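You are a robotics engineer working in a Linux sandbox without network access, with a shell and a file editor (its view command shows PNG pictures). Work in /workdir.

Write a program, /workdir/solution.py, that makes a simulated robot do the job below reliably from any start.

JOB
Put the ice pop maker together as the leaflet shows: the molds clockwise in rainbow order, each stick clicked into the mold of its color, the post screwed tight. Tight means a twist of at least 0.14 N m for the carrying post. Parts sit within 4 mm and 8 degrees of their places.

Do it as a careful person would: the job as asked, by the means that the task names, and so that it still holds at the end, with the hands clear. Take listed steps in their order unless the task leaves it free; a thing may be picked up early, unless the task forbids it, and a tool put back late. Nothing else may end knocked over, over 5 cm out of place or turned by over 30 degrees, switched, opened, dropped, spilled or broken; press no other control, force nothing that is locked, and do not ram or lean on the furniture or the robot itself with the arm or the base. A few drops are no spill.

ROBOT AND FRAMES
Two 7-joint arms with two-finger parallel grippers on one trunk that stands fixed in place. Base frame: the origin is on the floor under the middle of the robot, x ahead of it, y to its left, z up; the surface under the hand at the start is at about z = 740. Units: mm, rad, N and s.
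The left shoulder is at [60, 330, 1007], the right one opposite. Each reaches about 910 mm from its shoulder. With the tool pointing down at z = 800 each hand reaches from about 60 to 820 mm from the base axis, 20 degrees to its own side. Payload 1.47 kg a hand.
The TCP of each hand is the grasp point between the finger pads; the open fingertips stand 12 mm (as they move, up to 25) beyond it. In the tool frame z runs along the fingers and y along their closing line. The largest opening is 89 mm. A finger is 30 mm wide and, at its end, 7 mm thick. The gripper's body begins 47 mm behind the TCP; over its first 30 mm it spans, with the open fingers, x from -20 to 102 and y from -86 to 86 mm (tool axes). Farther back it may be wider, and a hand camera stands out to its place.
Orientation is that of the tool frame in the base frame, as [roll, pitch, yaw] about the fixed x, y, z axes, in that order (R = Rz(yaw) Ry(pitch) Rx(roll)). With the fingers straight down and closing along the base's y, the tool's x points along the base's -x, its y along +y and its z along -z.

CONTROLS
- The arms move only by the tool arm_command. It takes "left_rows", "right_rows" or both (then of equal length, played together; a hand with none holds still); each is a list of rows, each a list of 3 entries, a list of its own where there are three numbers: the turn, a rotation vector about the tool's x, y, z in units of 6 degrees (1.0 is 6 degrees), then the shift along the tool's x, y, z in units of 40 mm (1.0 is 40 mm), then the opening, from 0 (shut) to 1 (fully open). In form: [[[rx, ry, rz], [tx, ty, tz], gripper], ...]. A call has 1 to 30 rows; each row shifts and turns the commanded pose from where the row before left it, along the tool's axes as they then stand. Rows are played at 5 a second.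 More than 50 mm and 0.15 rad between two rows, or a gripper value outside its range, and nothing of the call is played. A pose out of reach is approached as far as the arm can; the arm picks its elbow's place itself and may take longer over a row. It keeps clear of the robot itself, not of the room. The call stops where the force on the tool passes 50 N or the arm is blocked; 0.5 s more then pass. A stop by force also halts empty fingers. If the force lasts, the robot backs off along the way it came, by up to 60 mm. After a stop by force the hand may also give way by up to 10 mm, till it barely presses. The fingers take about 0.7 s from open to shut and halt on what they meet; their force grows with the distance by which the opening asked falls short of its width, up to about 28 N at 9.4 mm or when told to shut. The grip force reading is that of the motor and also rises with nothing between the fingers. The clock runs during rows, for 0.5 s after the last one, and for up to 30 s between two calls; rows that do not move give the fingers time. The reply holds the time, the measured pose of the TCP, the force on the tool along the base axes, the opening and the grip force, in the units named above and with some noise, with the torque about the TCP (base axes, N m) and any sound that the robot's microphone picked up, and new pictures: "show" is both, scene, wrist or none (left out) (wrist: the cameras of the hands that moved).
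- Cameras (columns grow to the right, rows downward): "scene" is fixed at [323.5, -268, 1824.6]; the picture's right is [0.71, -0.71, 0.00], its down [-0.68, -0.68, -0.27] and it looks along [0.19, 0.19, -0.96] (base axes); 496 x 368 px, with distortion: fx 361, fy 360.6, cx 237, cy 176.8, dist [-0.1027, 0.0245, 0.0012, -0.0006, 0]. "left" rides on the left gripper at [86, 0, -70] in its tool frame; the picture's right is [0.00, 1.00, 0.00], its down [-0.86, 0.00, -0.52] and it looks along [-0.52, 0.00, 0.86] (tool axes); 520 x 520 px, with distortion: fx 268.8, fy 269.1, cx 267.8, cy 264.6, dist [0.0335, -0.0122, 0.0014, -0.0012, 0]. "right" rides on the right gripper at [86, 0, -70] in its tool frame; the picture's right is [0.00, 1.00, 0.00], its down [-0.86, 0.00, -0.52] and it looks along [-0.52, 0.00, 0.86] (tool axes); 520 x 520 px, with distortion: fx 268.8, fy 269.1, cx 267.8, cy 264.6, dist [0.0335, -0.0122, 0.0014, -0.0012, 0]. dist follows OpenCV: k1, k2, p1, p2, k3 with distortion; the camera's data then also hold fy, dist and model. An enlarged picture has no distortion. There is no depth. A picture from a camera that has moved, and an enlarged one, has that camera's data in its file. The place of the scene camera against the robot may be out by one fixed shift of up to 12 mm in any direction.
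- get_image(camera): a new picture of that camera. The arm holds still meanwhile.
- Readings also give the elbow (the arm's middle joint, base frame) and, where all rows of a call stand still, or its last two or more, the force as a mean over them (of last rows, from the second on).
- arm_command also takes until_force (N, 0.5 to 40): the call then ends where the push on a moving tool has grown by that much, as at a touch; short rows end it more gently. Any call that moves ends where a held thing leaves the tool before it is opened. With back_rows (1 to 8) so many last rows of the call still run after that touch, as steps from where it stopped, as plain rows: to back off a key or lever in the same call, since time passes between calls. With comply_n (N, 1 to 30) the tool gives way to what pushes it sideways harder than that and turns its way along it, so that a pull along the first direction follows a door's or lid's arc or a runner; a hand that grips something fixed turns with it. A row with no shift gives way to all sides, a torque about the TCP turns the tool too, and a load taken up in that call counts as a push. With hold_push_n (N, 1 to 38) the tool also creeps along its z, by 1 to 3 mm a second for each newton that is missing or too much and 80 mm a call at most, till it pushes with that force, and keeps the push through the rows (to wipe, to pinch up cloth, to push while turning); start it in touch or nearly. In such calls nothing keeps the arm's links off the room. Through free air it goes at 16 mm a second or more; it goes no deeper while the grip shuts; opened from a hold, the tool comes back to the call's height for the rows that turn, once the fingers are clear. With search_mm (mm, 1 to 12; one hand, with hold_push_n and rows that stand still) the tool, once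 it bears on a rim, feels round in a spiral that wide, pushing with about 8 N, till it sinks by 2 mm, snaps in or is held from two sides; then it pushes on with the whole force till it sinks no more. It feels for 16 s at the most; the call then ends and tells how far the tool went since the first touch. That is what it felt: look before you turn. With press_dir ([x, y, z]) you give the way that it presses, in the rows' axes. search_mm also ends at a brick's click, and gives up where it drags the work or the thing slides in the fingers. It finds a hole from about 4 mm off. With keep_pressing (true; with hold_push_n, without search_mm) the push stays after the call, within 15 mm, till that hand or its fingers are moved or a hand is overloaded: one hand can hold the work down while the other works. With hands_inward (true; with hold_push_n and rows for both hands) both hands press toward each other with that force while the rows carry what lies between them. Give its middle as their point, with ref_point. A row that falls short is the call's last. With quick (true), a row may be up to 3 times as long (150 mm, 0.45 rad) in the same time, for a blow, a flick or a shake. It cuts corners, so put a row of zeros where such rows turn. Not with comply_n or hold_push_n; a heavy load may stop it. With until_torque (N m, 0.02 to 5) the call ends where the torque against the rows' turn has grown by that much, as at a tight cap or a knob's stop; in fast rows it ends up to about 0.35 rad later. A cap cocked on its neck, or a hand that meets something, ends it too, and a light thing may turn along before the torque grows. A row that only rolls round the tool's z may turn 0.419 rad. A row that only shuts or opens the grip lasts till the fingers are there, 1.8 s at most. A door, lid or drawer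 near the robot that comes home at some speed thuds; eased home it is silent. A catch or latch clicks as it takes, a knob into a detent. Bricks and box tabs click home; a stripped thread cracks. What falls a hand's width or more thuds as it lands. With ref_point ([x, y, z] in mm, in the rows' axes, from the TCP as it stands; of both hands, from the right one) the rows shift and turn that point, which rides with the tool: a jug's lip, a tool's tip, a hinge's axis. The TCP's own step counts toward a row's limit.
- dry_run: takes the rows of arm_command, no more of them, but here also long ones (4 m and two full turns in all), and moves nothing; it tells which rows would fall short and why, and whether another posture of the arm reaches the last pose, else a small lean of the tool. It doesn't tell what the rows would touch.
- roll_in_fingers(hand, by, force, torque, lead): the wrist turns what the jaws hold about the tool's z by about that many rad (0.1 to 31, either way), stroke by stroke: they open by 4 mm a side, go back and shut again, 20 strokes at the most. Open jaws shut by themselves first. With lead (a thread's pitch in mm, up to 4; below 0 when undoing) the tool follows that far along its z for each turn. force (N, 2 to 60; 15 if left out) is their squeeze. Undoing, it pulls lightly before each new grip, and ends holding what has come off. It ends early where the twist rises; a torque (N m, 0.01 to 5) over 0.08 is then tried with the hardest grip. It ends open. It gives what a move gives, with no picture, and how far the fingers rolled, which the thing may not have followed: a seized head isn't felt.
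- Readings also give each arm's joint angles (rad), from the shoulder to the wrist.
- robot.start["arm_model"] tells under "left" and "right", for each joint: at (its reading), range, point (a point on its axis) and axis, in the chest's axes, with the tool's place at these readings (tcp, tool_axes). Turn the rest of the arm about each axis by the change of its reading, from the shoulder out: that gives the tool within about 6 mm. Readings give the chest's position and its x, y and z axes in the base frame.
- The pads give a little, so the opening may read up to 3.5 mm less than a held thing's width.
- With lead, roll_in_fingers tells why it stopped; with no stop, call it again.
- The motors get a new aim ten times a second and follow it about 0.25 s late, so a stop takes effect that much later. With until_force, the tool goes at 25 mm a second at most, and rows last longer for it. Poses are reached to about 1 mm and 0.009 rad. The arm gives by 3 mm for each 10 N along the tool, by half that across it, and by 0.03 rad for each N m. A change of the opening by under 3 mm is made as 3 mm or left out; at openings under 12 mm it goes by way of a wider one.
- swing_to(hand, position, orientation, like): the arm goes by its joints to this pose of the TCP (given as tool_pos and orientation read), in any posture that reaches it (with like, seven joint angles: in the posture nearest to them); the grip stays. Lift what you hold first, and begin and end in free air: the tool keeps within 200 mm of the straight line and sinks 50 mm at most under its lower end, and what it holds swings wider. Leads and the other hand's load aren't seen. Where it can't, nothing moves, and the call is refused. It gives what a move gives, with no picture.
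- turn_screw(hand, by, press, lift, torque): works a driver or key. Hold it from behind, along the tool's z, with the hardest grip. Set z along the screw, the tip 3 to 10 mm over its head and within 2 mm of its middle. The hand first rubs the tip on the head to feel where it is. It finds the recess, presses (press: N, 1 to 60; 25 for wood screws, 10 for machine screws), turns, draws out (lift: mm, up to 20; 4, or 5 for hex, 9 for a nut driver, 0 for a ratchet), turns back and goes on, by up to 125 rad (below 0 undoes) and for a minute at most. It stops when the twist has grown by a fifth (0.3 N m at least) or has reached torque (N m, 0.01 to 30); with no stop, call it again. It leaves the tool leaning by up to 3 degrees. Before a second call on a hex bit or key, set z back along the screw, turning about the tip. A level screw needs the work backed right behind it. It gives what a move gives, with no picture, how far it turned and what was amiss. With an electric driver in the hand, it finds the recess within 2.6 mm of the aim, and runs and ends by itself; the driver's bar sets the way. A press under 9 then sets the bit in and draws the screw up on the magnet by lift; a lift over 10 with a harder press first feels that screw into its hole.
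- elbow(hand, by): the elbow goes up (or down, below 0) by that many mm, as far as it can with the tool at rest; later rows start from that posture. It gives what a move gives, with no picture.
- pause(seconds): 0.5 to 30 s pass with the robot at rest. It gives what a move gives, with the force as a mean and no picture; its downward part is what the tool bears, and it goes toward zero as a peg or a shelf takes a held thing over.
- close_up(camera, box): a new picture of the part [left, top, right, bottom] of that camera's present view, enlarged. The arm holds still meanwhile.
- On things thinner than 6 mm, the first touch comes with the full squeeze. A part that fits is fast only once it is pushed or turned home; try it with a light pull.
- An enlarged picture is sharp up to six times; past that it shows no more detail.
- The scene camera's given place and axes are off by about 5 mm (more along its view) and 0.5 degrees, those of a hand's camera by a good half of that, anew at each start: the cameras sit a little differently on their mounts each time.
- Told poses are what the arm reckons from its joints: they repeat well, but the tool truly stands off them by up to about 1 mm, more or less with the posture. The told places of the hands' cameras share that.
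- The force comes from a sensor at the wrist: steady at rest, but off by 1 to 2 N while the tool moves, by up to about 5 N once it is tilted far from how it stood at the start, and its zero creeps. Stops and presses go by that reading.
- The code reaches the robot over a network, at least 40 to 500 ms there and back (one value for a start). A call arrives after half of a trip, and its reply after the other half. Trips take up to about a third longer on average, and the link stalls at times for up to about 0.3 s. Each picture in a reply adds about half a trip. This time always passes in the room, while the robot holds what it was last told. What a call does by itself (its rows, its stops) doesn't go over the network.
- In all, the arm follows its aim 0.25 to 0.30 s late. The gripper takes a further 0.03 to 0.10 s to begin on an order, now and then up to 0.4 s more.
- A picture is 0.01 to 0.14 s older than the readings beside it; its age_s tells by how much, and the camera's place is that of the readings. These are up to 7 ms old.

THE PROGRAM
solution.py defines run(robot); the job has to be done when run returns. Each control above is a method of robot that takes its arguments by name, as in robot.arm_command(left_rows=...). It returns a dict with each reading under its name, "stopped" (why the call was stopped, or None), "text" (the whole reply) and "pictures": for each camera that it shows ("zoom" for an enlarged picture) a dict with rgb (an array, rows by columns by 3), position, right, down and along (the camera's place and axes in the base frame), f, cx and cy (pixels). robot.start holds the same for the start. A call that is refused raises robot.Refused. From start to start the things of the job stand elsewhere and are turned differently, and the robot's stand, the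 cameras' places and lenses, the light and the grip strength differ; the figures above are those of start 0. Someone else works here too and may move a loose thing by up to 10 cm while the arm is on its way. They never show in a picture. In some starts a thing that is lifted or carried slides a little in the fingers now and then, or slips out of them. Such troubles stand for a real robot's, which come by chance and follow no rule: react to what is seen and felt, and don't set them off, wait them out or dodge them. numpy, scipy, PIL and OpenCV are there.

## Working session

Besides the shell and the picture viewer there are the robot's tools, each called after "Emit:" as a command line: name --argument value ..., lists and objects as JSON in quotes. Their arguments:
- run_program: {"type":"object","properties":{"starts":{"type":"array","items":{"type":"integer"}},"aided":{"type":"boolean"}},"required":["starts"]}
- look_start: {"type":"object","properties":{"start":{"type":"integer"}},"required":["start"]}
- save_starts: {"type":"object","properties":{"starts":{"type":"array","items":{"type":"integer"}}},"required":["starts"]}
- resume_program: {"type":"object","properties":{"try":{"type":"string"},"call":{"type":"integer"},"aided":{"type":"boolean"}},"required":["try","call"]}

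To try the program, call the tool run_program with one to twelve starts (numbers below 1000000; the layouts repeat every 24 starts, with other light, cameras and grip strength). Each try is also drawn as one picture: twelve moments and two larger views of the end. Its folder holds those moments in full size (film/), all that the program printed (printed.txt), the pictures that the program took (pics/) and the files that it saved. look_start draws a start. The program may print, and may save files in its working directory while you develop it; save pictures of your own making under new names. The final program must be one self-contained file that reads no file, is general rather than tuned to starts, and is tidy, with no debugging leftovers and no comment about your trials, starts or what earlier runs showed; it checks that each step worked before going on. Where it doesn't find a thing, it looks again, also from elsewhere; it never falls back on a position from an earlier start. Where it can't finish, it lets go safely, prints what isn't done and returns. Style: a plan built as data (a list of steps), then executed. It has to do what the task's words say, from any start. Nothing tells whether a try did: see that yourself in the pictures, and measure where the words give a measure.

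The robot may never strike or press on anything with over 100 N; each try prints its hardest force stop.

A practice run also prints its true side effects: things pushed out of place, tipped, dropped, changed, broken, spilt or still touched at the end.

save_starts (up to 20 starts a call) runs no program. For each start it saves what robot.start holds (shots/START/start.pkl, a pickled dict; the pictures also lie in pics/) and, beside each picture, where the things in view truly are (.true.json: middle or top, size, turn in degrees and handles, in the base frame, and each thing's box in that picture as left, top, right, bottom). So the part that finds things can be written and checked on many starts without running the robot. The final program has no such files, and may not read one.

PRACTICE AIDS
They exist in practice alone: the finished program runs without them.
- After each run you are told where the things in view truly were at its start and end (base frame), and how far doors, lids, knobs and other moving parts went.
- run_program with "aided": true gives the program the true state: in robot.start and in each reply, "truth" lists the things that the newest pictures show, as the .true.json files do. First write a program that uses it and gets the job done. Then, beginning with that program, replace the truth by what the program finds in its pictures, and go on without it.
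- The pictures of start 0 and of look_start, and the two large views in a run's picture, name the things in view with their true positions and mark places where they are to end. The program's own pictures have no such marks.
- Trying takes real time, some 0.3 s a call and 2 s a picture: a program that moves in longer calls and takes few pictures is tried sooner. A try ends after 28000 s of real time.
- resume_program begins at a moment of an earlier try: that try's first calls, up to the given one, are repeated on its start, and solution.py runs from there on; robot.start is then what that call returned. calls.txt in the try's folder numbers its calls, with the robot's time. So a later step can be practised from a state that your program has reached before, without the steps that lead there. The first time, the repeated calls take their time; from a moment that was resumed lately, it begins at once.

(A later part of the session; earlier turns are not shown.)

View /workdir/v/scenes0.png

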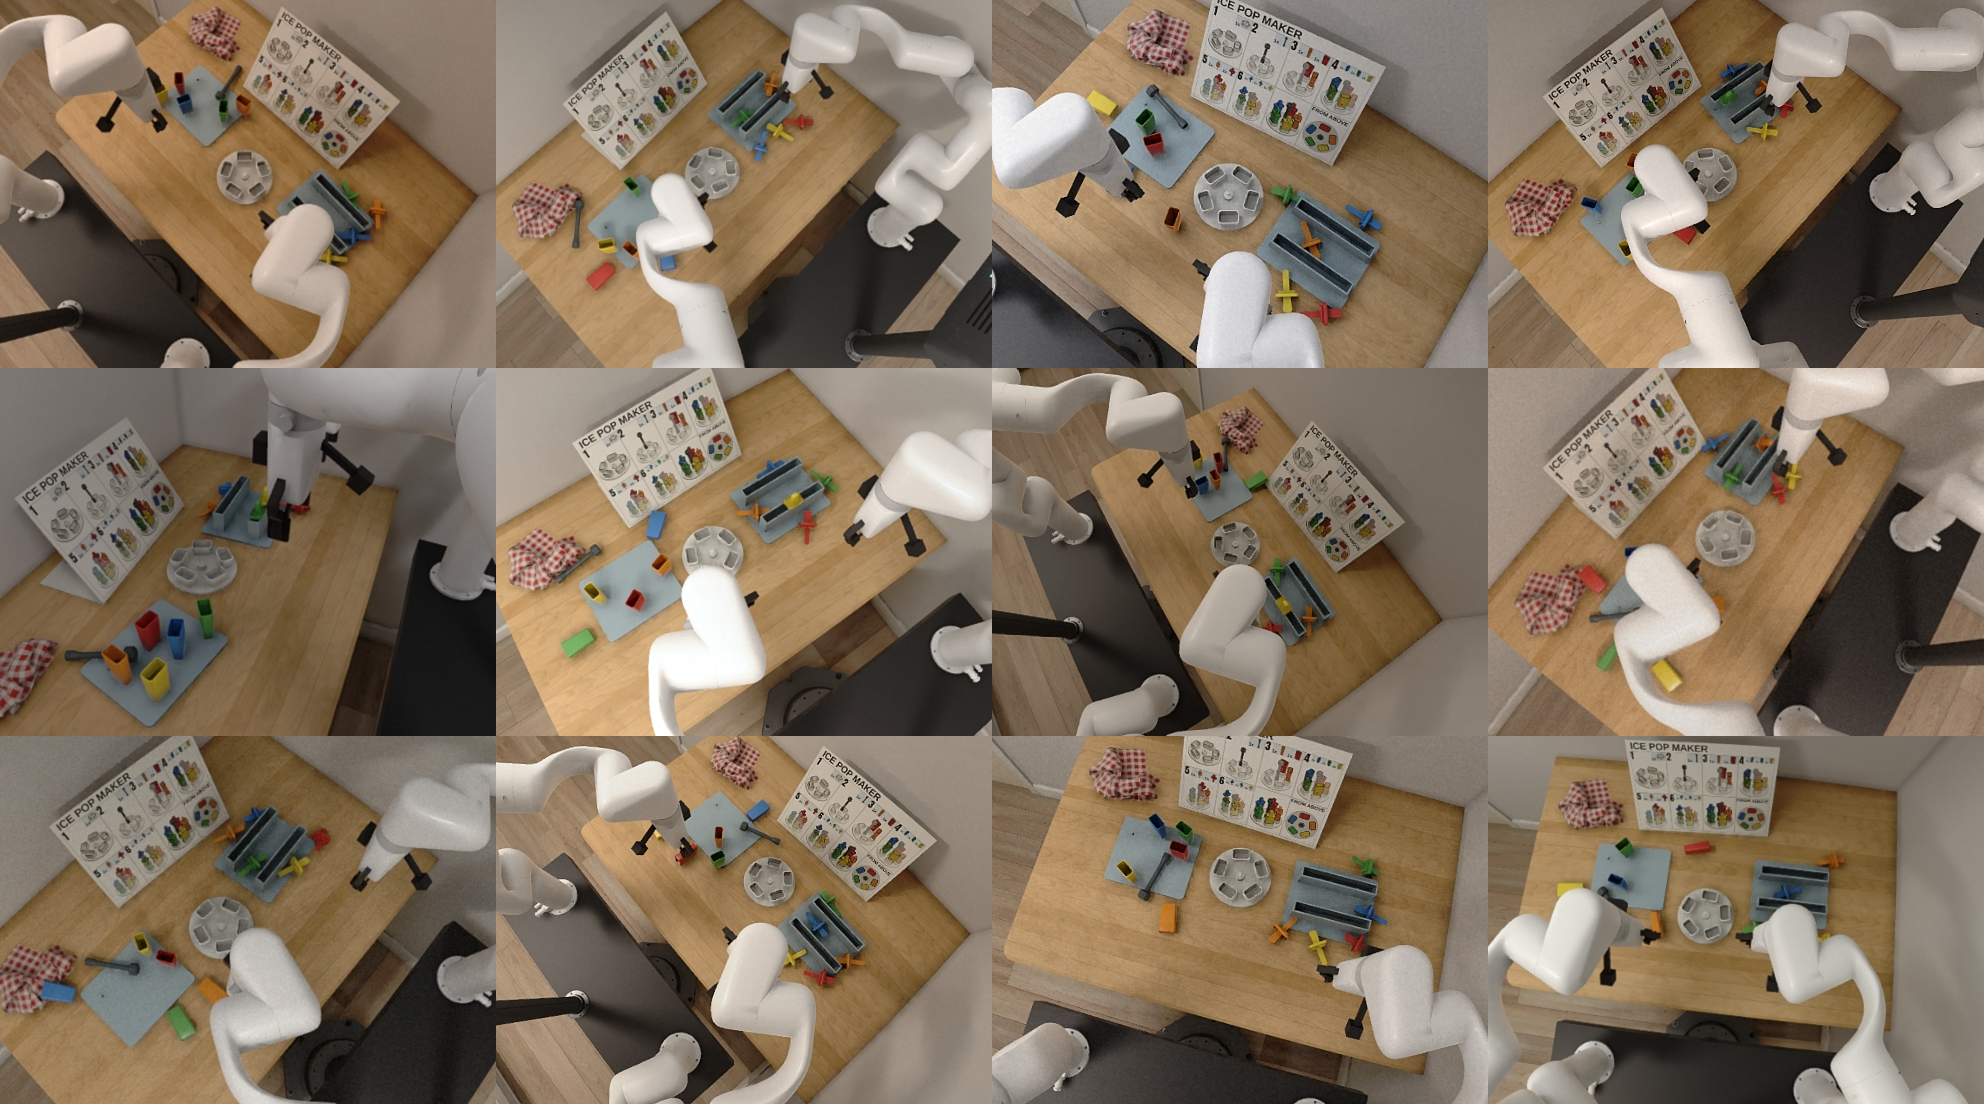

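View /workdir/v/scenes1.png

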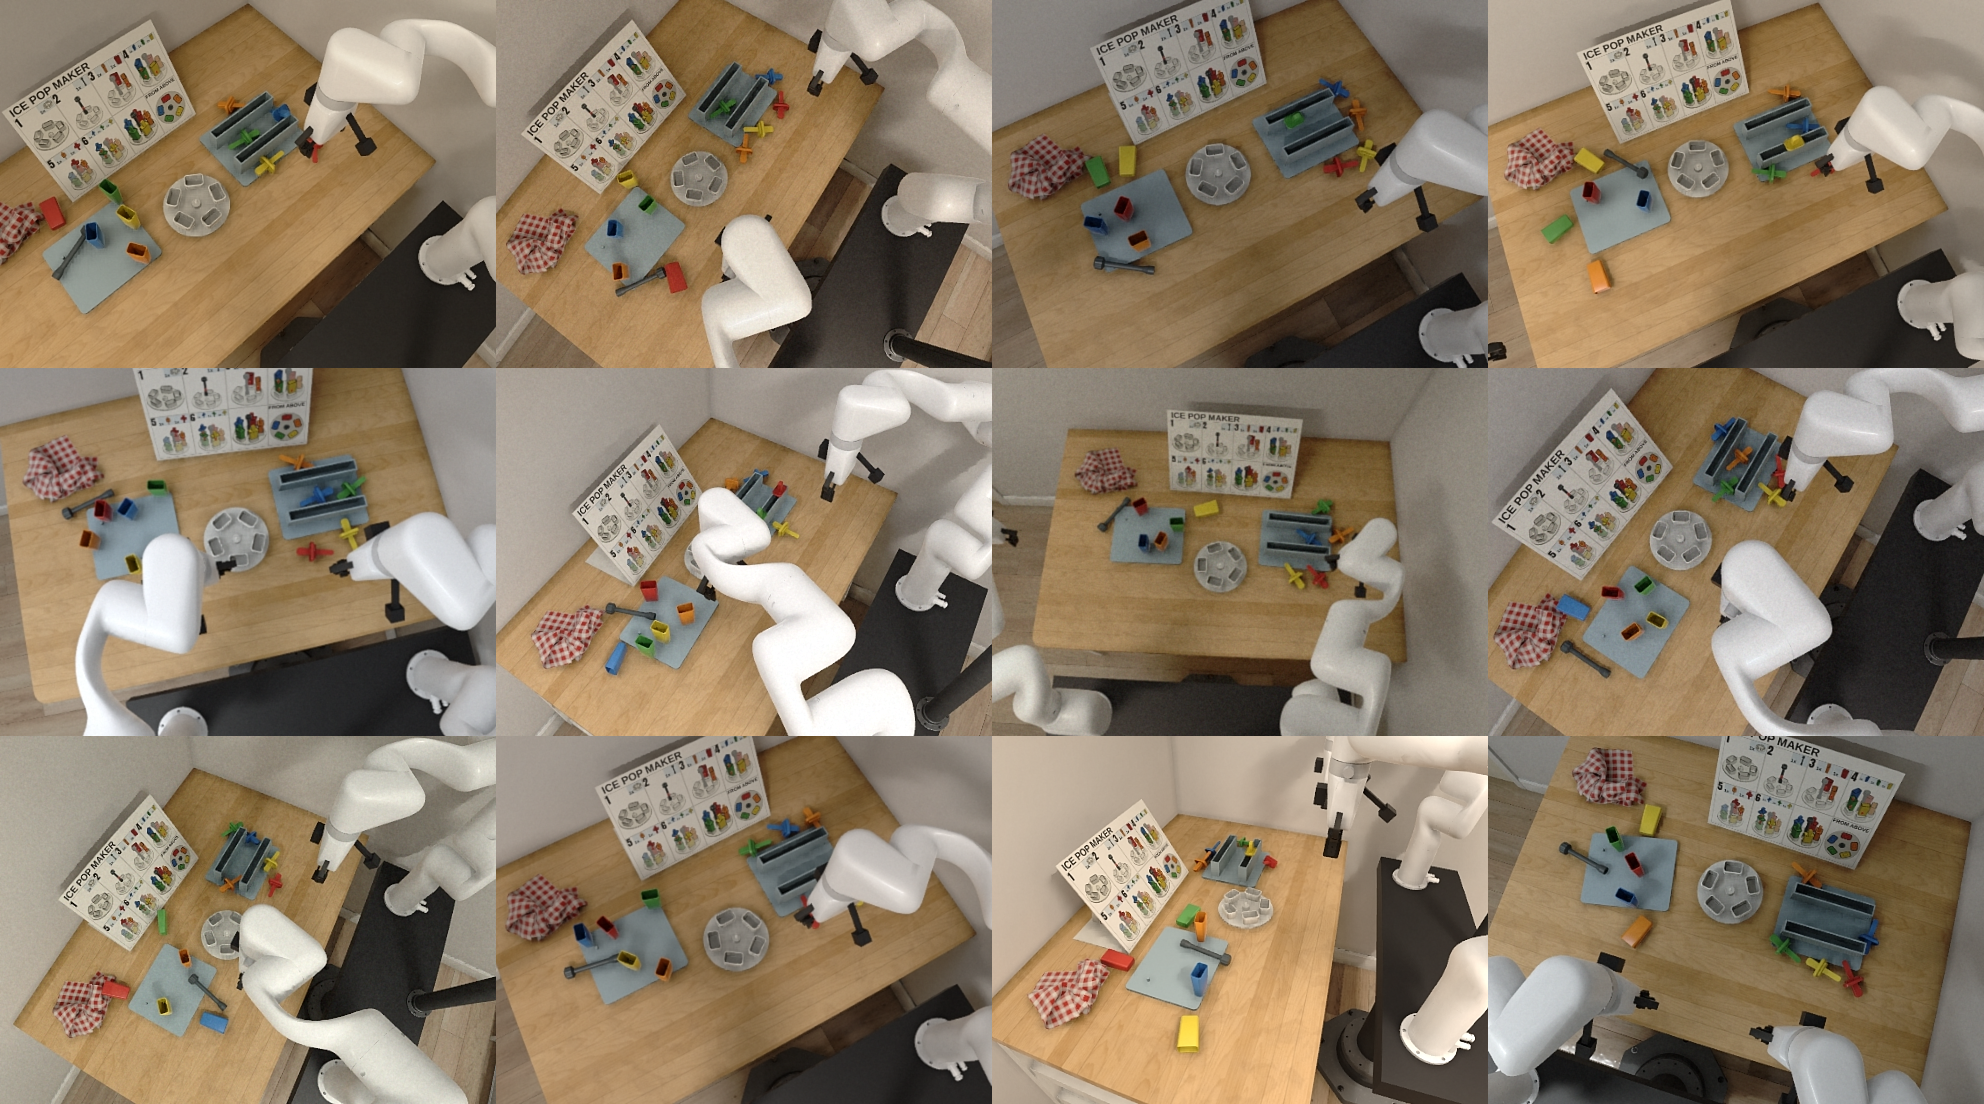

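```bash
cd /workdir; python3 -c "
import json,pickle
for s in range(28):
    d=pickle.load(open(f'shots/{s}/start.pkl','rb'))
    T={}
    for c in ['scene','left','right']:
        for t in json.load(open(f'shots/{s}/pics/000_{c}.true.json'))['things']: T[t['name']]=t
    print('---',s,d['left_tool_pos'],d['right_tool_pos'])
    if s>=24 or True:
      print('; '.join('%s %d %d %d y%d t%d'%(n.replace(' mold','M').replace(' stick','S').replace('ice pop ','').replace('carrying ',''),*t['centre'],t['yaw'],t['tilt']) for n,t in T.items()))
"
```

```text
--- 0 [438.7, 147.0, 1063.1] [450.8, -291.9, 1028.8]
stand 557 -66 757 y28 t0; redM 623 294 789 y47 t0; orangeM 711 93 789 y97 t0; yellowM 553 309 789 y-15 t0; greenM 653 122 789 y-142 t0; blueM 585 228 789 y159 t0; redS 521 -337 757 y-141 t90; orangeS 755 -439 760 y125 t106; yellowS 555 -419 765 y-144 t90; greenS 738 -337 765 y-25 t90; blueS 653 -431 765 y-140 t90; post 753 199 759 y18 t84; stick board 643 -328 774 y-93 t0; mold board 638 207 750 y-90 t0
--- 1 [441.5, 138.1, 1030.2] [512.4, -356.0, 1009.4]
stand 575 -75 757 y70 t0; redM 575 388 752 y-1 t88; orangeM 553 270 789 y5 t0; yellowM 614 311 789 y-121 t0; greenM 699 141 789 y-2 t0; blueM 480 210 752 y-124 t88; redS 496 -399 757 y-45 t90; orangeS 654 -436 765 y-151 t90; yellowS 514 -328 757 y102 t90; greenS 635 -274 765 y-8 t90; blueS 523 -245 765 y-147 t112; post 750 338 754 y-135 t87; stick board 641 -329 774 y-89 t0; mold board 631 201 750 y-88 t0
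--- 2 [450.9, 104.5, 1024.6] [413.8, -207.7, 1030.2]
stand 613 -42 757 y-90 t0; redM 602 175 789 y-37 t0; orangeM 481 22 780 y19 t0; yellowM 619 383 752 y-174 t88; greenM 636 231 789 y-1 t0; blueM 487 203 752 y106 t88; redS 508 -381 761 y39 t90; orangeS 635 -267 765 y-36 t90; yellowS 506 -289 757 y-53 t90; greenS 702 -167 757 y-164 t90; blueS 764 -343 757 y2 t90; post 712 230 763 y-103 t88; mold board 638 207 750 y-90 t0; stick board 635 -297 774 y-90 t0
--- 3 [423.6, 187.3, 1082.7] [443.3, -218.6, 1003.6]
stand 506 5 757 y87 t0; redM 442 187 752 y-81 t88; orangeM 676 141 789 y114 t0; yellowM 503 333 789 y168 t0; greenM 622 192 789 y-77 t0; blueM 674 316 789 y25 t0; redS 483 -332 766 y-152 t90; orangeS 572 -343 765 y174 t90; yellowS 479 -211 757 y-57 t90; greenS 620 -204 801 y-99 t10; blueS 691 -313 763 y159 t93; post 549 175 760 y178 t85; stick board 587 -260 774 y-99 t0; mold board 588 257 750 y-90 t0
--- 4 [390.1, 35.3, 1088.4] [418.0, -276.9, 1052.1]
stand 648 -117 757 y-9 t0; redM 631 131 789 y-100 t0; orangeM 639 223 789 y169 t0; yellowM 556 219 789 y-99 t0; greenM 542 56 789 y128 t0; blueM 569 124 789 y-69 t0; redS 517 -445 760 y-51 t106; orangeS 728 -326 765 y-23 t90; yellowS 580 -370 803 y-86 t0; greenS 576 -302 803 y-86 t0; blueS 729 -426 766 y18 t90; post 706 203 759 y22 t84; stick board 630 -367 774 y-86 t0; mold board 611 150 750 y-101 t0
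--- 5 [426.8, 176.9, 1051.5] [422.6, -188.5, 1068.0]
stand 652 63 757 y-95 t0; redM 638 307 789 y119 t0; orangeM 686 202 789 y109 t0; yellowM 716 388 789 y-169 t0; greenM 640 496 752 y3 t88; blueM 818 153 752 y-136 t88; redS 565 -208 758 y57 t72; orangeS 689 -102 765 y-31 t90; yellowS 638 -203 803 y-90 t0; greenS 659 -345 762 y-73 t93; blueS 779 -228 765 y0 t90; post 839 399 754 y4 t88; stick board 688 -203 774 y-90 t0; mold board 693 307 750 y-89 t0
--- 6 [448.8, 113.5, 1050.0] [382.1, -260.8, 1090.0]
stand 528 -35 757 y-84 t0; redM 638 260 789 y-104 t0; orangeM 590 203 789 y88 t0; yellowM 573 313 789 y131 t0; greenM 727 134 764 y-96 t75; blueM 538 207 789 y-2 t0; redS 461 -337 757 y63 t90; orangeS 588 -389 765 y145 t90; yellowS 538 -303 803 y-90 t0; greenS 593 -198 765 y147 t90; blueS 461 -238 761 y168 t90; post 693 300 758 y140 t92; mold board 588 207 750 y-90 t0; stick board 588 -303 774 y-90 t0
--- 7 [460.6, 248.6, 1019.3] [436.3, -153.1, 1056.4]
stand 509 2 757 y117 t0; redM 745 320 759 y-99 t78; orangeM 433 190 752 y127 t88; yellowM 421 406 752 y76 t88; greenM 573 451 761 y92 t88; blueM 677 197 789 y-142 t0; redS 464 -214 760 y-127 t106; orangeS 586 -306 785 y-89 t45; yellowS 451 -285 760 y-156 t106; greenS 597 -170 765 y-176 t90; blueS 715 -242 760 y151 t106; post 627 361 759 y-21 t84; mold board 588 257 750 y-90 t0; stick board 588 -253 774 y-90 t0
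--- 8 [454.2, 89.0, 1022.2] [425.0, -264.0, 1023.6]
stand 635 -8 757 y-92 t0; redM 668 154 789 y-154 t0; orangeM 530 135 752 y-90 t88; yellowM 740 169 789 y-25 t0; greenM 540 246 752 y-104 t88; blueM 824 407 761 y-57 t75; redS 596 -389 764 y17 t111; orangeS 804 -224 761 y-25 t82; yellowS 599 -269 765 y-19 t90; greenS 689 -194 765 y-7 t90; blueS 782 -333 765 y157 t90; post 774 264 759 y34 t84; stick board 690 -257 774 y-85 t0; mold board 688 257 750 y-90 t0
--- 9 [449.5, 109.8, 987.6] [377.7, -266.7, 1069.7]
stand 636 -101 757 y160 t0; redM 485 153 761 y-178 t88; orangeM 599 114 789 y-133 t0; yellowM 488 280 752 y-100 t88; greenM 544 55 789 y166 t0; blueM 783 120 752 y89 t88; redS 536 -437 765 y31 t90; orangeS 645 -468 765 y-139 t90; yellowS 516 -339 757 y-104 t90; greenS 732 -293 765 y173 t90; blueS 646 -311 765 y-5 t90; post 727 46 759 y17 t84; mold board 638 157 750 y-90 t0; stick board 638 -353 774 y-90 t0
--- 10 [380.8, 569.9, 1070.5] [406.9, -278.5, 1027.2]
stand 645 10 757 y-5 t0; redM 658 186 789 y85 t0; orangeM 478 171 752 y102 t88; yellowM 564 306 789 y-124 t0; greenM 714 187 789 y66 t0; blueM 714 265 789 y53 t0; redS 539 -353 765 y163 t90; orangeS 529 -142 757 y-123 t90; yellowS 505 -246 757 y125 t90; greenS 765 -322 765 y-6 t112; blueS 628 -365 765 y168 t90; post 582 241 758 y167 t92; stick board 638 -253 774 y-90 t0
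--- 11 [421.0, 192.7, 1084.4] [445.4, -127.2, 1028.1]
stand 538 52 757 y-168 t0; redM 749 105 761 y-74 t88; orangeM 488 196 761 y-162 t88; yellowM 571 487 752 y9 t88; greenM 713 322 789 y137 t0; blueM 602 325 789 y-106 t0; redS 516 -223 765 y-156 t112; orangeS 757 -322 760 y18 t106; yellowS 500 -310 760 y-10 t106; greenS 520 -114 763 y-157 t97; blueS 638 -194 765 y-155 t90; post 536 331 759 y158 t83; stick board 638 -203 774 y-90 t0; mold board 638 307 750 y-90 t0
--- 12 [460.6, 655.2, 1037.6] [423.6, -186.6, 1042.1]
stand 584 44 757 y92 t0; redM 806 346 752 y-100 t88; orangeM 558 236 789 y-146 t0; yellowM 649 202 789 y-162 t0; greenM 735 196 789 y14 t0; blueM 664 292 789 y150 t0; redS 502 -306 757 y48 t90; orangeS 749 -224 764 y117 t111; yellowS 544 -177 765 y-180 t90; greenS 642 -171 765 y-8 t90; blueS 636 -296 785 y-93 t45; post 679 361 763 y127 t88; stick board 638 -203 774 y-90 t0
--- 13 [387.4, 55.1, 1057.2] [460.4, -405.4, 1046.8]
stand 635 -87 757 y168 t0; redM 520 188 763 y-130 t87; orangeM 646 258 789 y133 t0; yellowM 795 41 780 y57 t0; greenM 695 68 789 y84 t0; blueM 731 176 789 y-56 t0; redS 556 -433 757 y-150 t90; orangeS 571 -242 757 y-153 t90; yellowS 569 -318 760 y-49 t106; greenS 700 -312 765 y-20 t90; blueS 643 -498 760 y-48 t106; post 592 255 756 y-31 t90; stick board 688 -353 774 y-90 t0; mold board 690 164 750 y-94 t0
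--- 14 [384.6, 564.5, 1062.1] [389.1, -251.7, 1048.4]
stand 685 -29 757 y-180 t0; redM 687 230 789 y135 t0; orangeM 594 227 789 y89 t0; yellowM 825 173 752 y-114 t88; greenM 831 255 752 y-91 t88; blueM 679 308 789 y-127 t0; redS 551 -331 757 y165 t90; orangeS 662 -460 757 y69 t90; yellowS 547 -408 757 y43 t90; greenS 710 -267 801 y-88 t12; blueS 768 -444 760 y-48 t106; post 565 289 759 y-120 t84; stick board 688 -303 774 y-90 t0
--- 15 [350.8, 605.4, 1085.5] [447.2, -228.6, 984.4]
stand 651 62 757 y177 t0; redM 684 358 789 y152 t0; orangeM 475 424 752 y89 t88; yellowM 794 341 753 y123 t87; greenM 643 485 752 y17 t88; blueM 602 233 789 y144 t0; redS 504 -270 757 y7 t90; orangeS 765 -269 761 y-31 t90; yellowS 588 -203 803 y-90 t0; greenS 551 -113 765 y-31 t90; blueS 639 -267 765 y-28 t90; post 745 248 759 y109 t83; stick board 638 -203 774 y-90 t0
--- 16 [418.9, 196.1, 1040.4] [370.1, -125.6, 1077.6]
stand 519 91 757 y83 t0; redM 657 415 789 y-16 t0; orangeM 588 462 789 y-24 t0; yellowM 501 358 789 y-170 t0; greenM 686 264 789 y-102 t0; blueM 647 350 789 y137 t0; redS 440 -105 757 y166 t90; orangeS 688 -112 765 y-32 t90; yellowS 461 -207 757 y98 t90; greenS 586 -242 765 y-153 t90; blueS 582 -142 765 y14 t90; post 701 466 754 y-76 t88; mold board 588 357 750 y-90 t0; stick board 588 -153 774 y-90 t0
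--- 17 [484.6, 91.6, 1037.3] [372.4, -274.4, 1091.2]
stand 660 -114 757 y-82 t0; redM 727 107 789 y-145 t0; orangeM 594 113 789 y49 t0; yellowM 619 196 789 y9 t0; greenM 628 252 789 y-173 t0; blueM 689 311 761 y-76 t88; redS 588 -421 803 y-90 t0; orangeS 766 -398 760 y11 t106; yellowS 508 -323 757 y87 t90; greenS 588 -285 803 y-90 t0; blueS 713 -483 757 y-32 t90; post 748 180 758 y-62 t92; mold board 642 134 750 y-86 t0; stick board 638 -353 774 y-90 t0
--- 18 [510.7, 581.1, 1012.5] [483.3, -407.1, 994.0]
stand 537 -41 757 y75 t0; redM 718 232 789 y123 t0; orangeM 599 152 789 y-23 t0; yellowM 735 17 752 y17 t88; greenM 659 105 789 y-84 t0; blueM 588 207 789 y-2 t0; redS 512 -358 760 y-44 t106; orangeS 662 -444 757 y-148 t90; yellowS 514 -283 757 y-55 t90; greenS 757 -379 760 y38 t106; blueS 642 -331 765 y-35 t90; post 704 328 756 y55 t90; stick board 641 -291 774 y-93 t0
--- 19 [417.9, 199.9, 1090.8] [450.6, -105.1, 999.9]
stand 658 106 757 y66 t0; redM 716 328 789 y27 t0; orangeM 617 382 789 y-112 t0; yellowM 579 325 789 y-175 t0; greenM 655 268 789 y-107 t0; blueM 797 419 760 y98 t80; redS 522 -214 765 y-135 t112; orangeS 641 -185 765 y-15 t90; yellowS 506 -142 757 y-102 t90; greenS 626 -80 765 y-14 t90; blueS 732 -247 766 y169 t90; post 693 512 754 y89 t87; stick board 633 -181 774 y-87 t0; mold board 638 357 750 y-90 t0
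--- 20 [429.8, 171.0, 1014.2] [372.3, -119.0, 1081.4]
stand 566 69 757 y101 t0; redM 792 398 762 y104 t74; orangeM 636 211 789 y-46 t0; yellowM 619 368 789 y135 t0; greenM 776 134 761 y123 t88; blueM 472 340 752 y97 t88; redS 496 -166 757 y3 t90; orangeS 635 -101 765 y154 t90; yellowS 543 -248 765 y173 t90; greenS 736 -307 766 y-27 t90; blueS 665 -312 765 y-109 t90; post 530 270 759 y91 t83; mold board 638 307 750 y-90 t0; stick board 638 -203 774 y-90 t0
--- 21 [450.6, 667.9, 1045.7] [436.8, -152.0, 1042.5]
stand 542 -2 757 y-160 t0; redM 707 284 789 y22 t0; orangeM 541 201 789 y-45 t0; yellowM 601 269 789 y42 t0; greenM 728 151 789 y74 t0; blueM 718 349 789 y171 t0; redS 516 -210 757 y-97 t90; orangeS 748 -365 757 y94 t90; yellowS 516 -344 757 y-88 t90; greenS 750 -170 766 y157 t114; blueS 769 -272 760 y-24 t106; post 647 364 758 y80 t92; stick board 638 -253 774 y-90 t0
--- 22 [367.8, 134.5, 1083.6] [405.7, -223.0, 1034.8]
stand 585 34 757 y173 t0; redM 846 358 753 y-90 t88; orangeM 667 200 789 y-79 t0; yellowM 581 489 752 y-160 t88; greenM 740 131 752 y173 t88; blueM 600 372 789 y87 t0; redS 572 -228 766 y-21 t113; orangeS 808 -154 765 y157 t112; yellowS 638 -203 803 y-90 t0; greenS 720 -347 761 y-90 t90; blueS 800 -237 766 y154 t114; post 635 255 758 y-106 t92; stick board 688 -203 774 y-90 t0
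--- 23 [384.6, 73.9, 1079.4] [388.9, -250.2, 1061.9]
stand 696 -43 757 y-9 t0; redM 680 208 789 y-134 t0; orangeM 523 156 752 y-111 t88; yellowM 823 225 752 y-87 t88; greenM 732 282 789 y-142 t0; blueM 592 197 789 y82 t0; redS 565 -405 757 y-51 t90; orangeS 791 -223 765 y-27 t90; yellowS 564 -328 765 y166 t112; greenS 588 -221 765 y154 t90; blueS 681 -423 765 y-97 t90; post 667 361 758 y85 t92; stick board 688 -303 774 y-90 t0
--- 24 [386.8, 62.6, 1069.0] [475.5, -281.7, 983.2]
stand 557 -66 757 y28 t0; redM 623 294 789 y47 t0; orangeM 711 93 789 y97 t0; yellowM 553 309 789 y-15 t0; greenM 653 122 789 y-142 t0; blueM 585 228 789 y159 t0; redS 521 -337 757 y-141 t90; orangeS 755 -439 760 y125 t106; yellowS 555 -419 765 y-144 t90; greenS 738 -337 765 y-25 t90; blueS 653 -431 765 y-140 t90; post 753 199 759 y18 t84; stick board 643 -328 774 y-93 t0; mold board 638 207 750 y-90 t0
--- 25 [459.0, 59.4, 994.4] [381.1, -262.9, 1090.6]
stand 575 -75 757 y70 t0; redM 575 388 752 y-1 t88; orangeM 553 270 789 y5 t0; yellowM 614 311 789 y-121 t0; greenM 699 141 789 y-2 t0; blueM 480 210 752 y-124 t88; redS 496 -399 757 y-45 t90; orangeS 654 -436 765 y-151 t90; yellowS 514 -328 757 y102 t90; greenS 635 -274 765 y-8 t90; blueS 523 -245 765 y-147 t112; post 750 338 754 y-135 t87; mold board 631 201 750 y-88 t0; stick board 641 -329 774 y-89 t0
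--- 26 [478.1, 113.1, 1030.5] [443.2, -276.8, 1031.1]
stand 613 -42 757 y-90 t0; redM 602 175 789 y-37 t0; orangeM 481 22 780 y19 t0; yellowM 619 383 752 y-174 t88; greenM 636 231 789 y-1 t0; blueM 487 203 752 y106 t88; redS 508 -381 761 y39 t90; orangeS 635 -267 765 y-36 t90; yellowS 506 -289 757 y-53 t90; greenS 702 -167 757 y-164 t90; blueS 764 -343 757 y2 t90; post 712 230 763 y-103 t88; stick board 635 -297 774 y-90 t0; mold board 638 207 750 y-90 t0
--- 27 [433.4, 162.6, 1043.7] [431.4, -167.2, 1011.0]
stand 506 5 757 y87 t0; redM 442 187 752 y-81 t88; orangeM 676 141 789 y114 t0; yellowM 503 333 789 y168 t0; greenM 622 192 789 y-77 t0; blueM 674 316 789 y25 t0; redS 483 -332 766 y-152 t90; orangeS 572 -343 765 y174 t90; yellowS 479 -211 757 y-57 t90; greenS 620 -204 801 y-99 t10; blueS 691 -313 763 y159 t93; post 549 175 760 y178 t85; stick board 587 -260 774 y-99 t0; mold board 588 257 750 y-90 t0
```

```bash
mkdir -p /workdir/dev; cd /workdir; cat > dev/base.py <<'EOF'
import numpy as np, cv2, pickle
from scipy.spatial.transform import Rotation as Rot
def rpy(o): return Rot.from_euler('xyz', o).as_matrix()
def Rz(a): return Rot.from_euler('z', a).as_matrix()
DOWN = np.diag([-1., 1, -1])
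def down(yaw=0., pitch=0.):
    return Rz(yaw) @ DOWN @ Rot.from_euler('y', pitch).as_matrix()
class Bot:
    def __init__(s, robot):
        s.r = robot; s.last = robot.start
        s.grip = {'left': 1., 'right': 1.}
        s.n = 0
    def pose(s, h):
        return np.array(s.last[h + '_tool_pos'], float), rpy(s.last[h + '_orientation'])
    def rows(s, h, p1, R1, step=40., rstep=0.13, g=None):
        p0, R0 = s.pose(h)
        rv = Rot.from_matrix(R0.T @ R1).as_rotvec()
        n = max(1, int(np.ceil(max(np.linalg.norm(p1 - p0) / step, np.linalg.norm(rv) / rstep))))
        rows = []
        for i in range(n):
            Ri = R0 @ Rot.from_rotvec(rv * i / n).as_matrix()
            rows.append([(rv / n / np.radians(6)).tolist(), (Ri.T @ (p1 - p0) / n / 40).tolist(), s.grip[h] if g is None else g])
        return rows
    def move(s, h, p, R, show=None, **kw):
        rows = s.rows(h, np.array(p, float), R, kw.pop('step', 40.))
        while rows:
            a = {h + '_rows': rows[:30]}; rows = rows[30:]
            if show and not rows: a['show'] = show
            s.last = s.r.arm_command(**a, **kw)
            if s.last['stopped']: print('stopped', s.last['stopped']); break
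        return s.last
    def setgrip(s, h, g, n=1):
        s.grip[h] = g
        s.last = s.r.arm_command(**{h + '_rows': [[[0,0,0],[0,0,0],g]] * n})
    def save(s, rep, tag):
        pickle.dump(rep, open(f'{tag}.pkl', 'wb'))
EOF
cat dev/base.py > solution.py; cat >> solution.py <<'EOF'
def run(robot):
    b = Bot(robot)
    T = {t['name']: t for t in robot.start['truth']} if isinstance(robot.start['truth'], list) else robot.start['truth']
    print(robot.start['truth'])
    b.move('right', [450, -350, 1050], down(0))
    b.move('left', [560, 0, 1000], down(0, 0), show='wrist')
    print(b.last['text'])
    # camera to face the leaflet
    r = b.move('left', [650, -30, 980], down(0, -0.5), show='wrist')
    print(r['text'])
    for box in ([0,0,520,520],[100,100,420,420]):
        r = robot.close_up(camera='left', box=box)
        print(r['text'], {k:(v if k!='rgb' else v.shape) for k,v in r['pictures']['zoom'].items()})
    r = robot.close_up(camera='scene', box=[240,0,400,170])
    r = robot.close_up(camera='scene', box=[250,10,330,90])
    r = robot.close_up(camera='scene', box=[310,70,400,170])
EOF
```

```text
(no output)
```

Emit:
run_program --starts '[0]' --aided true

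```text
start 0: the program ran to its end; ended at 9 s after 8 calls; force stops 0; side effects: none; picture: runs/003_start0/film.png
truly, at the start (base frame, mm): ice pop stand middle [557.0, -66.0, 757.0], turned 28.0 degrees; red mold middle [623.0, 294.0, 789.0], turned 47.0 degrees; orange mold middle [711.0, 93.0, 789.0], turned 97.0 degrees; yellow mold middle [553.0, 309.0, 789.0], turned -15.0 degrees; green mold middle [653.0, 122.0, 789.0], turned -142.0 degrees; blue mold middle [585.0, 228.0, 789.0], turned 159.0 degrees; red stick middle [521.0, -337.0, 757.0], turned -141.0 degrees; orange stick middle [755.0, -439.0, 760.0], turned 125.0 degrees; yellow stick middle [555.0, -419.0, 765.0], turned -144.0 degrees; green stick middle [738.0, -337.0, 765.0], turned -25.0 degrees; blue stick middle [653.0, -431.0, 765.0], turned -140.0 degrees; carrying post middle [753.0, 199.0, 759.0], turned 18.0 degrees; stick board middle [643.0, -328.0, 774.0], turned -93.0 degrees; mold board middle [638.0, 207.0, 750.0], turned -90.0 degrees
truly, at the end (base frame, mm): ice pop stand middle [557.0, -66.0, 757.0], turned 28.0 degrees; orange mold middle [711.0, 93.0, 789.0], turned 97.0 degrees; yellow mold middle [553.0, 309.0, 789.0], turned -15.0 degrees; green mold middle [653.0, 122.0, 789.0], turned -142.0 degrees; red stick middle [521.0, -337.0, 757.0], turned -141.0 degrees; orange stick middle [755.0, -439.0, 760.0], turned 125.0 degrees; yellow stick middle [555.0, -419.0, 765.0], turned -144.0 degrees; green stick middle [738.0, -337.0, 765.0], turned -25.0 degrees; blue stick middle [653.0, -431.0, 765.0], turned -140.0 degrees; carrying post middle [753.0, 199.0, 759.0], turned 18.0 degrees; ice pop leaflet middle [878.0, -48.0, 873.0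], turned -90.0 degrees; mold board middle [638.0, 207.0, 750.0], turned -90.0 degrees; stick board middle [643.0, -328.0, 774.0], turned -93.0 degrees
, 'yaw': 18.0, 'tilt': 84, 'foot_top_z': [735.0, 783.0]}, {'name': 'stick board', 'centre': [643.0, -328.0, 774.0], 'size': [240.0, 200.0, 69.0], 'yaw': -93.0, 'tilt': 0, 'foot_top_z': [740.0, 809.0]}, {'name': 'mold board', 'centre': [638.0, 207.0, 750.0], 'size': [240.0, 200.0, 21.0], 'yaw': -90.0, 'tilt': 0, 'foot_top_z': [740.0, 761.0]}]
time: 3.4
left_tool_pos: [560.1, -0.1, 1000.8]
left_orientation: [3.141, -0.003, -3.138]
left_force: [0.2, -0.2, 0.0]
left_wrist_torque: [0.03, 0.02, 0.01]
left_finger_gap: 88.7
left_finger_force: 0.3
left_joint angles: [0.719, 0.447, -0.183, 1.356, 0.084, 1.347, -2.604]
left_elbow: [197.0, 222.9, 1249.0]
right_tool_pos: [449.8, -350.1, 1049.7]
right_orientation: [-3.141, 0.0, 3.142]
right_force: [-0.4, -0.2, 0.0]
right_wrist_torque: [0.01, -0.06, 0.01]
right_finger_gap: 88.7
right_finger_force: 0.0
right_joint angles: [1.093, -0.553, -0.897, 2.089, -0.428, 1.435, -2.803]
right_elbow: [37.9, -461.1, 1272.9]
left joints allow a turn about the tool's z of: [0.524, -6.109]
chest position: [-0.1, -0.1, 1007.0]
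chest axes: [[1.0, -0.0001, 0.0], [0.0001, 1.0, 0.0], [0.0, 0.0, 1.0]]
time: 5.5
left_tool_pos: [650.2, -30.5, 979.4]
left_orientation: [-3.136, 0.497, 3.14]
left_force: [0.3, -0.2, 0.0]
left_wrist_torque: [0.03, 0.04, 0.01]
left_finger_gap: 88.7
left_finger_force: 0.1
left_joint angles: [0.866, 0.49, -0.318, 1.534, -0.19, 0.731, -2.414]
left_elbow: [191.0, 202.1, 1241.8]
right_tool_pos: [449.9, -350.3, 1049.7]
right_orientation: [-3.141, 0.0, 3.142]
right_force: [-0.2, 0.1, -0.3]
right_wrist_torque: [-0.02, -0.03, 0.0]
right_finger_gap: 88.7
right_finger_force: 0.2
right_joint angles: [1.093, -0.553, -0.897, 2.089, -0.428, 1.435, -2.803]
right_elbow: [38.0, -461.0, 1274.1]
left joints allow a turn about the tool's z of: [0.698, -6.109]
chest position: [-0.1, -0.1, 1007.0]
chest axes: [[1.0, 0.0, 0.0], [0.0, 1.0, 0.0], [0.0, 0.0, 1.0]]
1.02 times; it has an f, cx and cy of its own {'position': array([540.8, -30.2, 999.1]), 'right': array([ 0.0027,  1.    , -0.0044]), 'down': array([0.5034, 0.0025, 0.8641]), 'along': array([ 0.864 , -0.0045, -0.5034]), 'f': 273.6, 'cx': 266.6, 'cy': 265.8, 'age_s': 0.106, 'rgb': (520, 520, 3)}
1.64 times; it has an f, cx and cy of its own {'position': array([540.8, -30.2, 999.1]), 'right': array([ 0.0027,  1.    , -0.0044]), 'down': array([0.5036, 0.0025, 0.864 ]), 'along': array([ 0.864 , -0.0045, -0.5035]), 'f': 441.4, 'cx': 271.9, 'cy': 267.8, 'age_s': 0.101, 'rgb': (520, 520, 3)}
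```

```bash
cd /workdir; ls -R runs/003_start0 | head -60; cat runs/003_start0/calls.txt; head -c 600 runs/003_start0/printed.txt
```

```text
runs/003_start0:
calls.txt
film
film.png
pics
printed.txt
solution.py

runs/003_start0/film:
00_0s.png
01_0s.png
02_0s.png
03_6s.png
04_6s.png
05_6s.png
06_6s.png
07_6s.png
08_6s.png
09_9s.png
10_9s.png
11_9s.png

runs/003_start0/pics:
000_left.json
000_left.png
000_right.json
000_right.png
000_scene.json
000_scene.png
002_left.json
002_left.png
003_left.json
003_left.png
005_zoom.json
005_zoom.png
006_zoom.json
006_zoom.png
007_zoom.json
007_zoom.png
008_zoom.json
008_zoom.png
009_zoom.json
009_zoom.png
1 1.2 s arm_command
2 3.4 s arm_command
3 5.5 s arm_command
4 6.2 s close_up
5 6.8 s close_up
6 7.4 s close_up
7 8.0 s close_up
8 8.5 s close_up
[{'name': 'ice pop stand', 'centre': [557.0, -66.0, 757.0], 'size': [174.0, 174.0, 34.0], 'yaw': 28.0, 'tilt': 0, 'foot_top_z': [740.0, 774.0]}, {'name': 'red mold', 'centre': [623.0, 294.0, 789.0], 'size': [46.0, 28.0, 80.0], 'yaw': 47.0, 'tilt': 0, 'foot_top_z': [749.0, 829.0]}, {'name': 'orange mold', 'centre': [711.0, 93.0, 789.0], 'size': [46.0, 28.0, 80.0], 'yaw': 97.0, 'tilt': 0, 'foot_top_z': [749.0, 829.0]}, {'name': 'yellow mold', 'centre': [553.0, 309.0, 789.0], 'size': [46.0, 28.0, 80.0], 'yaw': -15.0, 'tilt': 0, 'foot_top_z': [749.0, 829.0]}, {'name': 'green mold', 'centre': [653.
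```

View /workdir/runs/003_start0/pics/003_left.png

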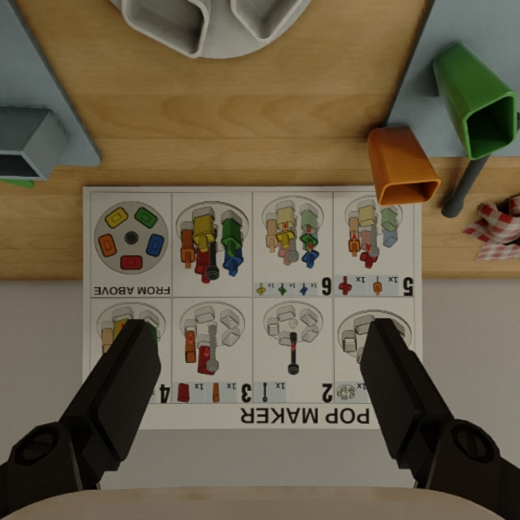

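View /workdir/runs/003_start0/pics/006_zoom.png

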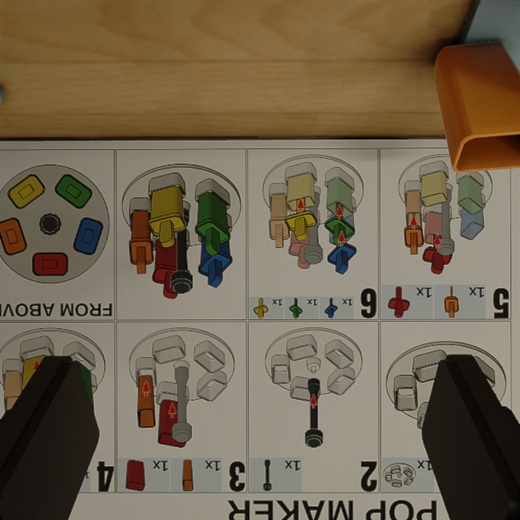

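View /workdir/runs/003_start0/film.png

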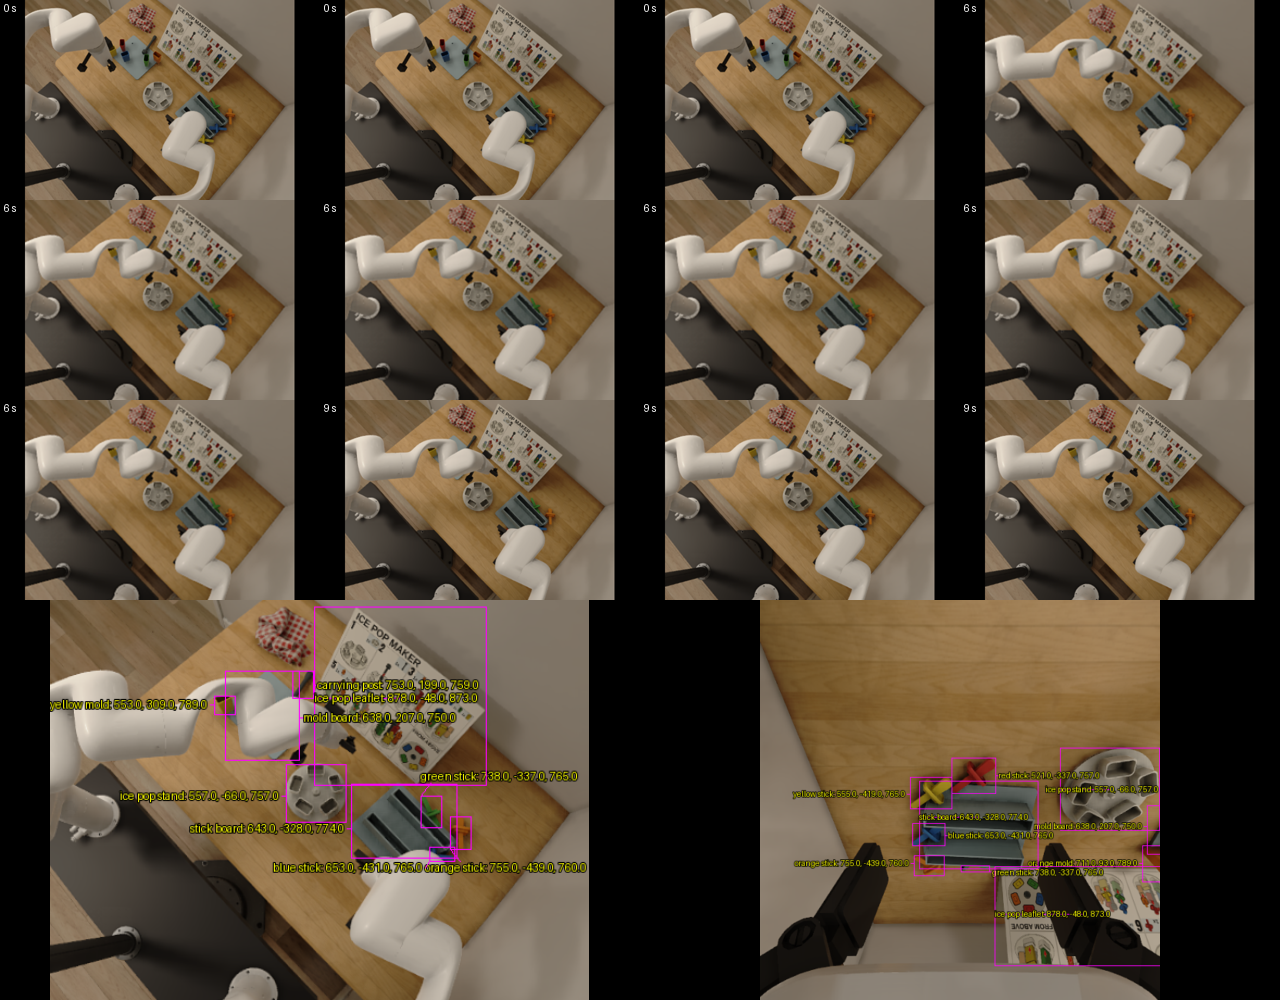

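```bash
cd /workdir; cat dev/base.py > solution.py; cat >> solution.py <<'EOF'
def project(pic, P):
    d = np.asarray(P, float) - pic['position']
    x, y, z = d @ pic['right'], d @ pic['down'], d @ pic['along']
    return np.array([pic['cx'] + pic['f'] * x / z, pic['cy'] + pic['f'] * y / z]), z
def zoom_at(b, h, pic, P, size):
    (u, v), z = project(pic, P)
    w = size / 2 * pic['f'] / z
    box = [max(0,u - w), max(0,v - w), min(520,u + w), min(520,v + w)]
    r = b.r.close_up(camera=h, box=[int(x) for x in box])
    print(P, r['text'])
    return r
def look(b, h, P, dist, yaw, pitch):
    # camera axis through P
    R = down(yaw, pitch)
    cam = np.array([86, 0, -70.]); al = np.array([-0.52, 0, 0.855]); dn = np.array([-0.855, 0, -0.52])
    d = al - 0.15 * dn; d /= np.linalg.norm(d)
    p = np.array(P) - R @ (cam + d * dist)
    r = b.move(h, p, R, show='wrist')
    print('look', P, r[h + '_tool_pos'], p)
    return r['pictures'][h]
def run(robot):
    b = Bot(robot)
    b.move('right', [450, -350, 1050], down(0))
    r = b.move('left', [650, -30, 1040], down(0, -0.4), show='wrist')
    pic = r['pictures']['left']
    zoom_at(b, 'left', pic, [878, 50, 873], 260)
    zoom_at(b, 'left', pic, [878, -146, 873], 260)
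    T = {t['name']: t for t in robot.start['truth']}
    c = T['ice pop stand']['centre']
    for pitch in (0.4, -0.3):
        pic = look(b, 'left', c, 270, 0, pitch)
        zoom_at(b, 'left', pic, c, 200)
        zoom_at(b, 'left', pic, c, 60)
    for n in ['blue mold', 'carrying post']:
        c = T[n]['centre']
        for pitch in (0.4, -0.3):
            pic = look(b, 'left', c, 300, 0, pitch)
            zoom_at(b, 'left', pic, c, 110 if 'mold' in n else 170)
    b.move('left', [450, 350, 1050], down(0))
    for n in ['red stick', 'yellow stick', 'stick board']:
        c = T[n]['centre']
        for pitch in (0.4, -0.3):
            pic = look(b, 'right', c, 270, 0, pitch)
            zoom_at(b, 'right', pic, c, 120 if 'board' not in n else 300)
EOF
```

```text
(no output)
```

Emit:
run_program --starts '[0]' --aided true

```text
start 0: the program ran to its end; ended at 49 s after 31 calls; force stops 0; side effects: none; picture: runs/004_start0/film.png
truly, at the start (base frame, mm): ice pop stand middle [557.0, -66.0, 757.0], turned 28.0 degrees; red mold middle [623.0, 294.0, 789.0], turned 47.0 degrees; orange mold middle [711.0, 93.0, 789.0], turned 97.0 degrees; yellow mold middle [553.0, 309.0, 789.0], turned -15.0 degrees; green mold middle [653.0, 122.0, 789.0], turned -142.0 degrees; blue mold middle [585.0, 228.0, 789.0], turned 159.0 degrees; red stick middle [521.0, -337.0, 757.0], turned -141.0 degrees; orange stick middle [755.0, -439.0, 760.0], turned 125.0 degrees; yellow stick middle [555.0, -419.0, 765.0], turned -144.0 degrees; green stick middle [738.0, -337.0, 765.0], turned -25.0 degrees; blue stick middle [653.0, -431.0, 765.0], turned -140.0 degrees; carrying post middle [753.0, 199.0, 759.0], turned 18.0 degrees; stick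 board middle [643.0, -328.0, 774.0], turned -93.0 degrees; mold board middle [638.0, 207.0, 750.0], turned -90.0 degrees
truly, at the end (base frame, mm): ice pop stand middle [557.0, -66.0, 757.0], turned 28.0 degrees; red mold middle [623.0, 294.0, 789.0], turned 47.0 degrees; orange mold middle [711.0, 93.0, 789.0], turned 97.0 degrees; yellow mold middle [553.0, 309.0, 789.0], turned -15.0 degrees; green mold middle [653.0, 122.0, 789.0], turned -142.0 degrees; blue mold middle [585.0, 228.0, 789.0], turned 159.0 degrees; red stick middle [521.0, -337.0, 757.0], turned -141.0 degrees; orange stick middle [755.0, -439.0, 760.0], turned 125.0 degrees; yellow stick middle [555.0, -419.0, 765.0], turned -144.0 degrees; green stick middle [738.0, -337.0, 765.0], turned -25.0 degrees; blue stick middle [653.0, -431.0, 765.0], turned -140.0 degrees; carrying post middle [753.0, 199.0, 759.0], turned 18.0 degrees; stick board middle [643.0, -328.0, 774.0], turned -93.0 degrees; mold board middle [638.0, 207.0, 750.0], turned -90.0 degrees; ice pop leaflet middle [878.0, -48.0, 873.0], turned -90.0 degrees
[878, 50, 873] 2.91 times; it has an f, cx and cy of its own
[878, -146, 873] 2.89 times; it has an f, cx and cy of its own
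look [557.0, -66.0, 757.0] [627.8, -48.0, 981.7] [609.61946377 -66.         929.03492787]
[557.0, -66.0, 757.0] 2.55 times; it has an f, cx and cy of its own
[557.0, -66.0, 757.0] 8.58 times; it has an f, cx and cy of its own
look [557.0, -66.0, 757.0] [486.7, -66.2, 922.0] [486.41764241 -66.         922.47795978]
[557.0, -66.0, 757.0] 2.59 times; it has an f, cx and cy of its own
[557.0, -66.0, 757.0] 8.54 times; it has an f, cx and cy of its own
look [585.0, 228.0, 789.0] [632.6, 220.1, 988.3] [637.69363069 228.         991.03483619]
[585.0, 228.0, 789.0] 5.16 times; it has an f, cx and cy of its own
look [585.0, 228.0, 789.0] [495.3, 227.4, 978.2] [495.14789684 228.         977.47093491]
[585.0, 228.0, 789.0] 5.21 times; it has an f, cx and cy of its own
look [753.0, 199.0, 759.0] [697.7, 209.7, 965.6] [805.69363069 199.         961.03483619]
[753.0, 199.0, 759.0] 3.60 times; it has an f, cx and cy of its own
look [753.0, 199.0, 759.0] [663.5, 199.4, 948.6] [663.14789684 199.         947.47093491]
[753.0, 199.0, 759.0] 3.39 times; it has an f, cx and cy of its own
look [521.0, -337.0, 757.0] [573.5, -337.5, 928.7] [ 573.61946377 -337.          929.03492787]
[521.0, -337.0, 757.0] 4.31 times; it has an f, cx and cy of its own
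look [521.0, -337.0, 757.0] [450.2, -337.3, 922.0] [ 450.41764241 -337.          922.47795978]
[521.0, -337.0, 757.0] 4.28 times; it has an f, cx and cy of its own
look [555.0, -419.0, 765.0] [608.3, -419.8, 937.1] [ 607.61946377 -419.          937.03492787]
[555.0, -419.0, 765.0] 4.31 times; it has an f, cx and cy of its own
look [555.0, -419.0, 765.0] [484.4, -418.5, 929.6] [ 484.41764241 -419.          930.47795978]
[555.0, -419.0, 765.0] 4.27 times; it has an f, cx and cy of its own
look [643.0, -328.0, 774.0] [671.5, -337.9, 942.8] [ 695.61946377 -328.          946.03492787]
[643.0, -328.0, 774.0] 1.71 times; it has an f, cx and cy of its own
look [643.0, -328.0, 774.0] [572.4, -328.9, 940.2] [ 572.41764241 -328.          939.47795978]
[643.0, -328.0, 774.0] 1.73 times; it has an f, cx and cy of its own
```

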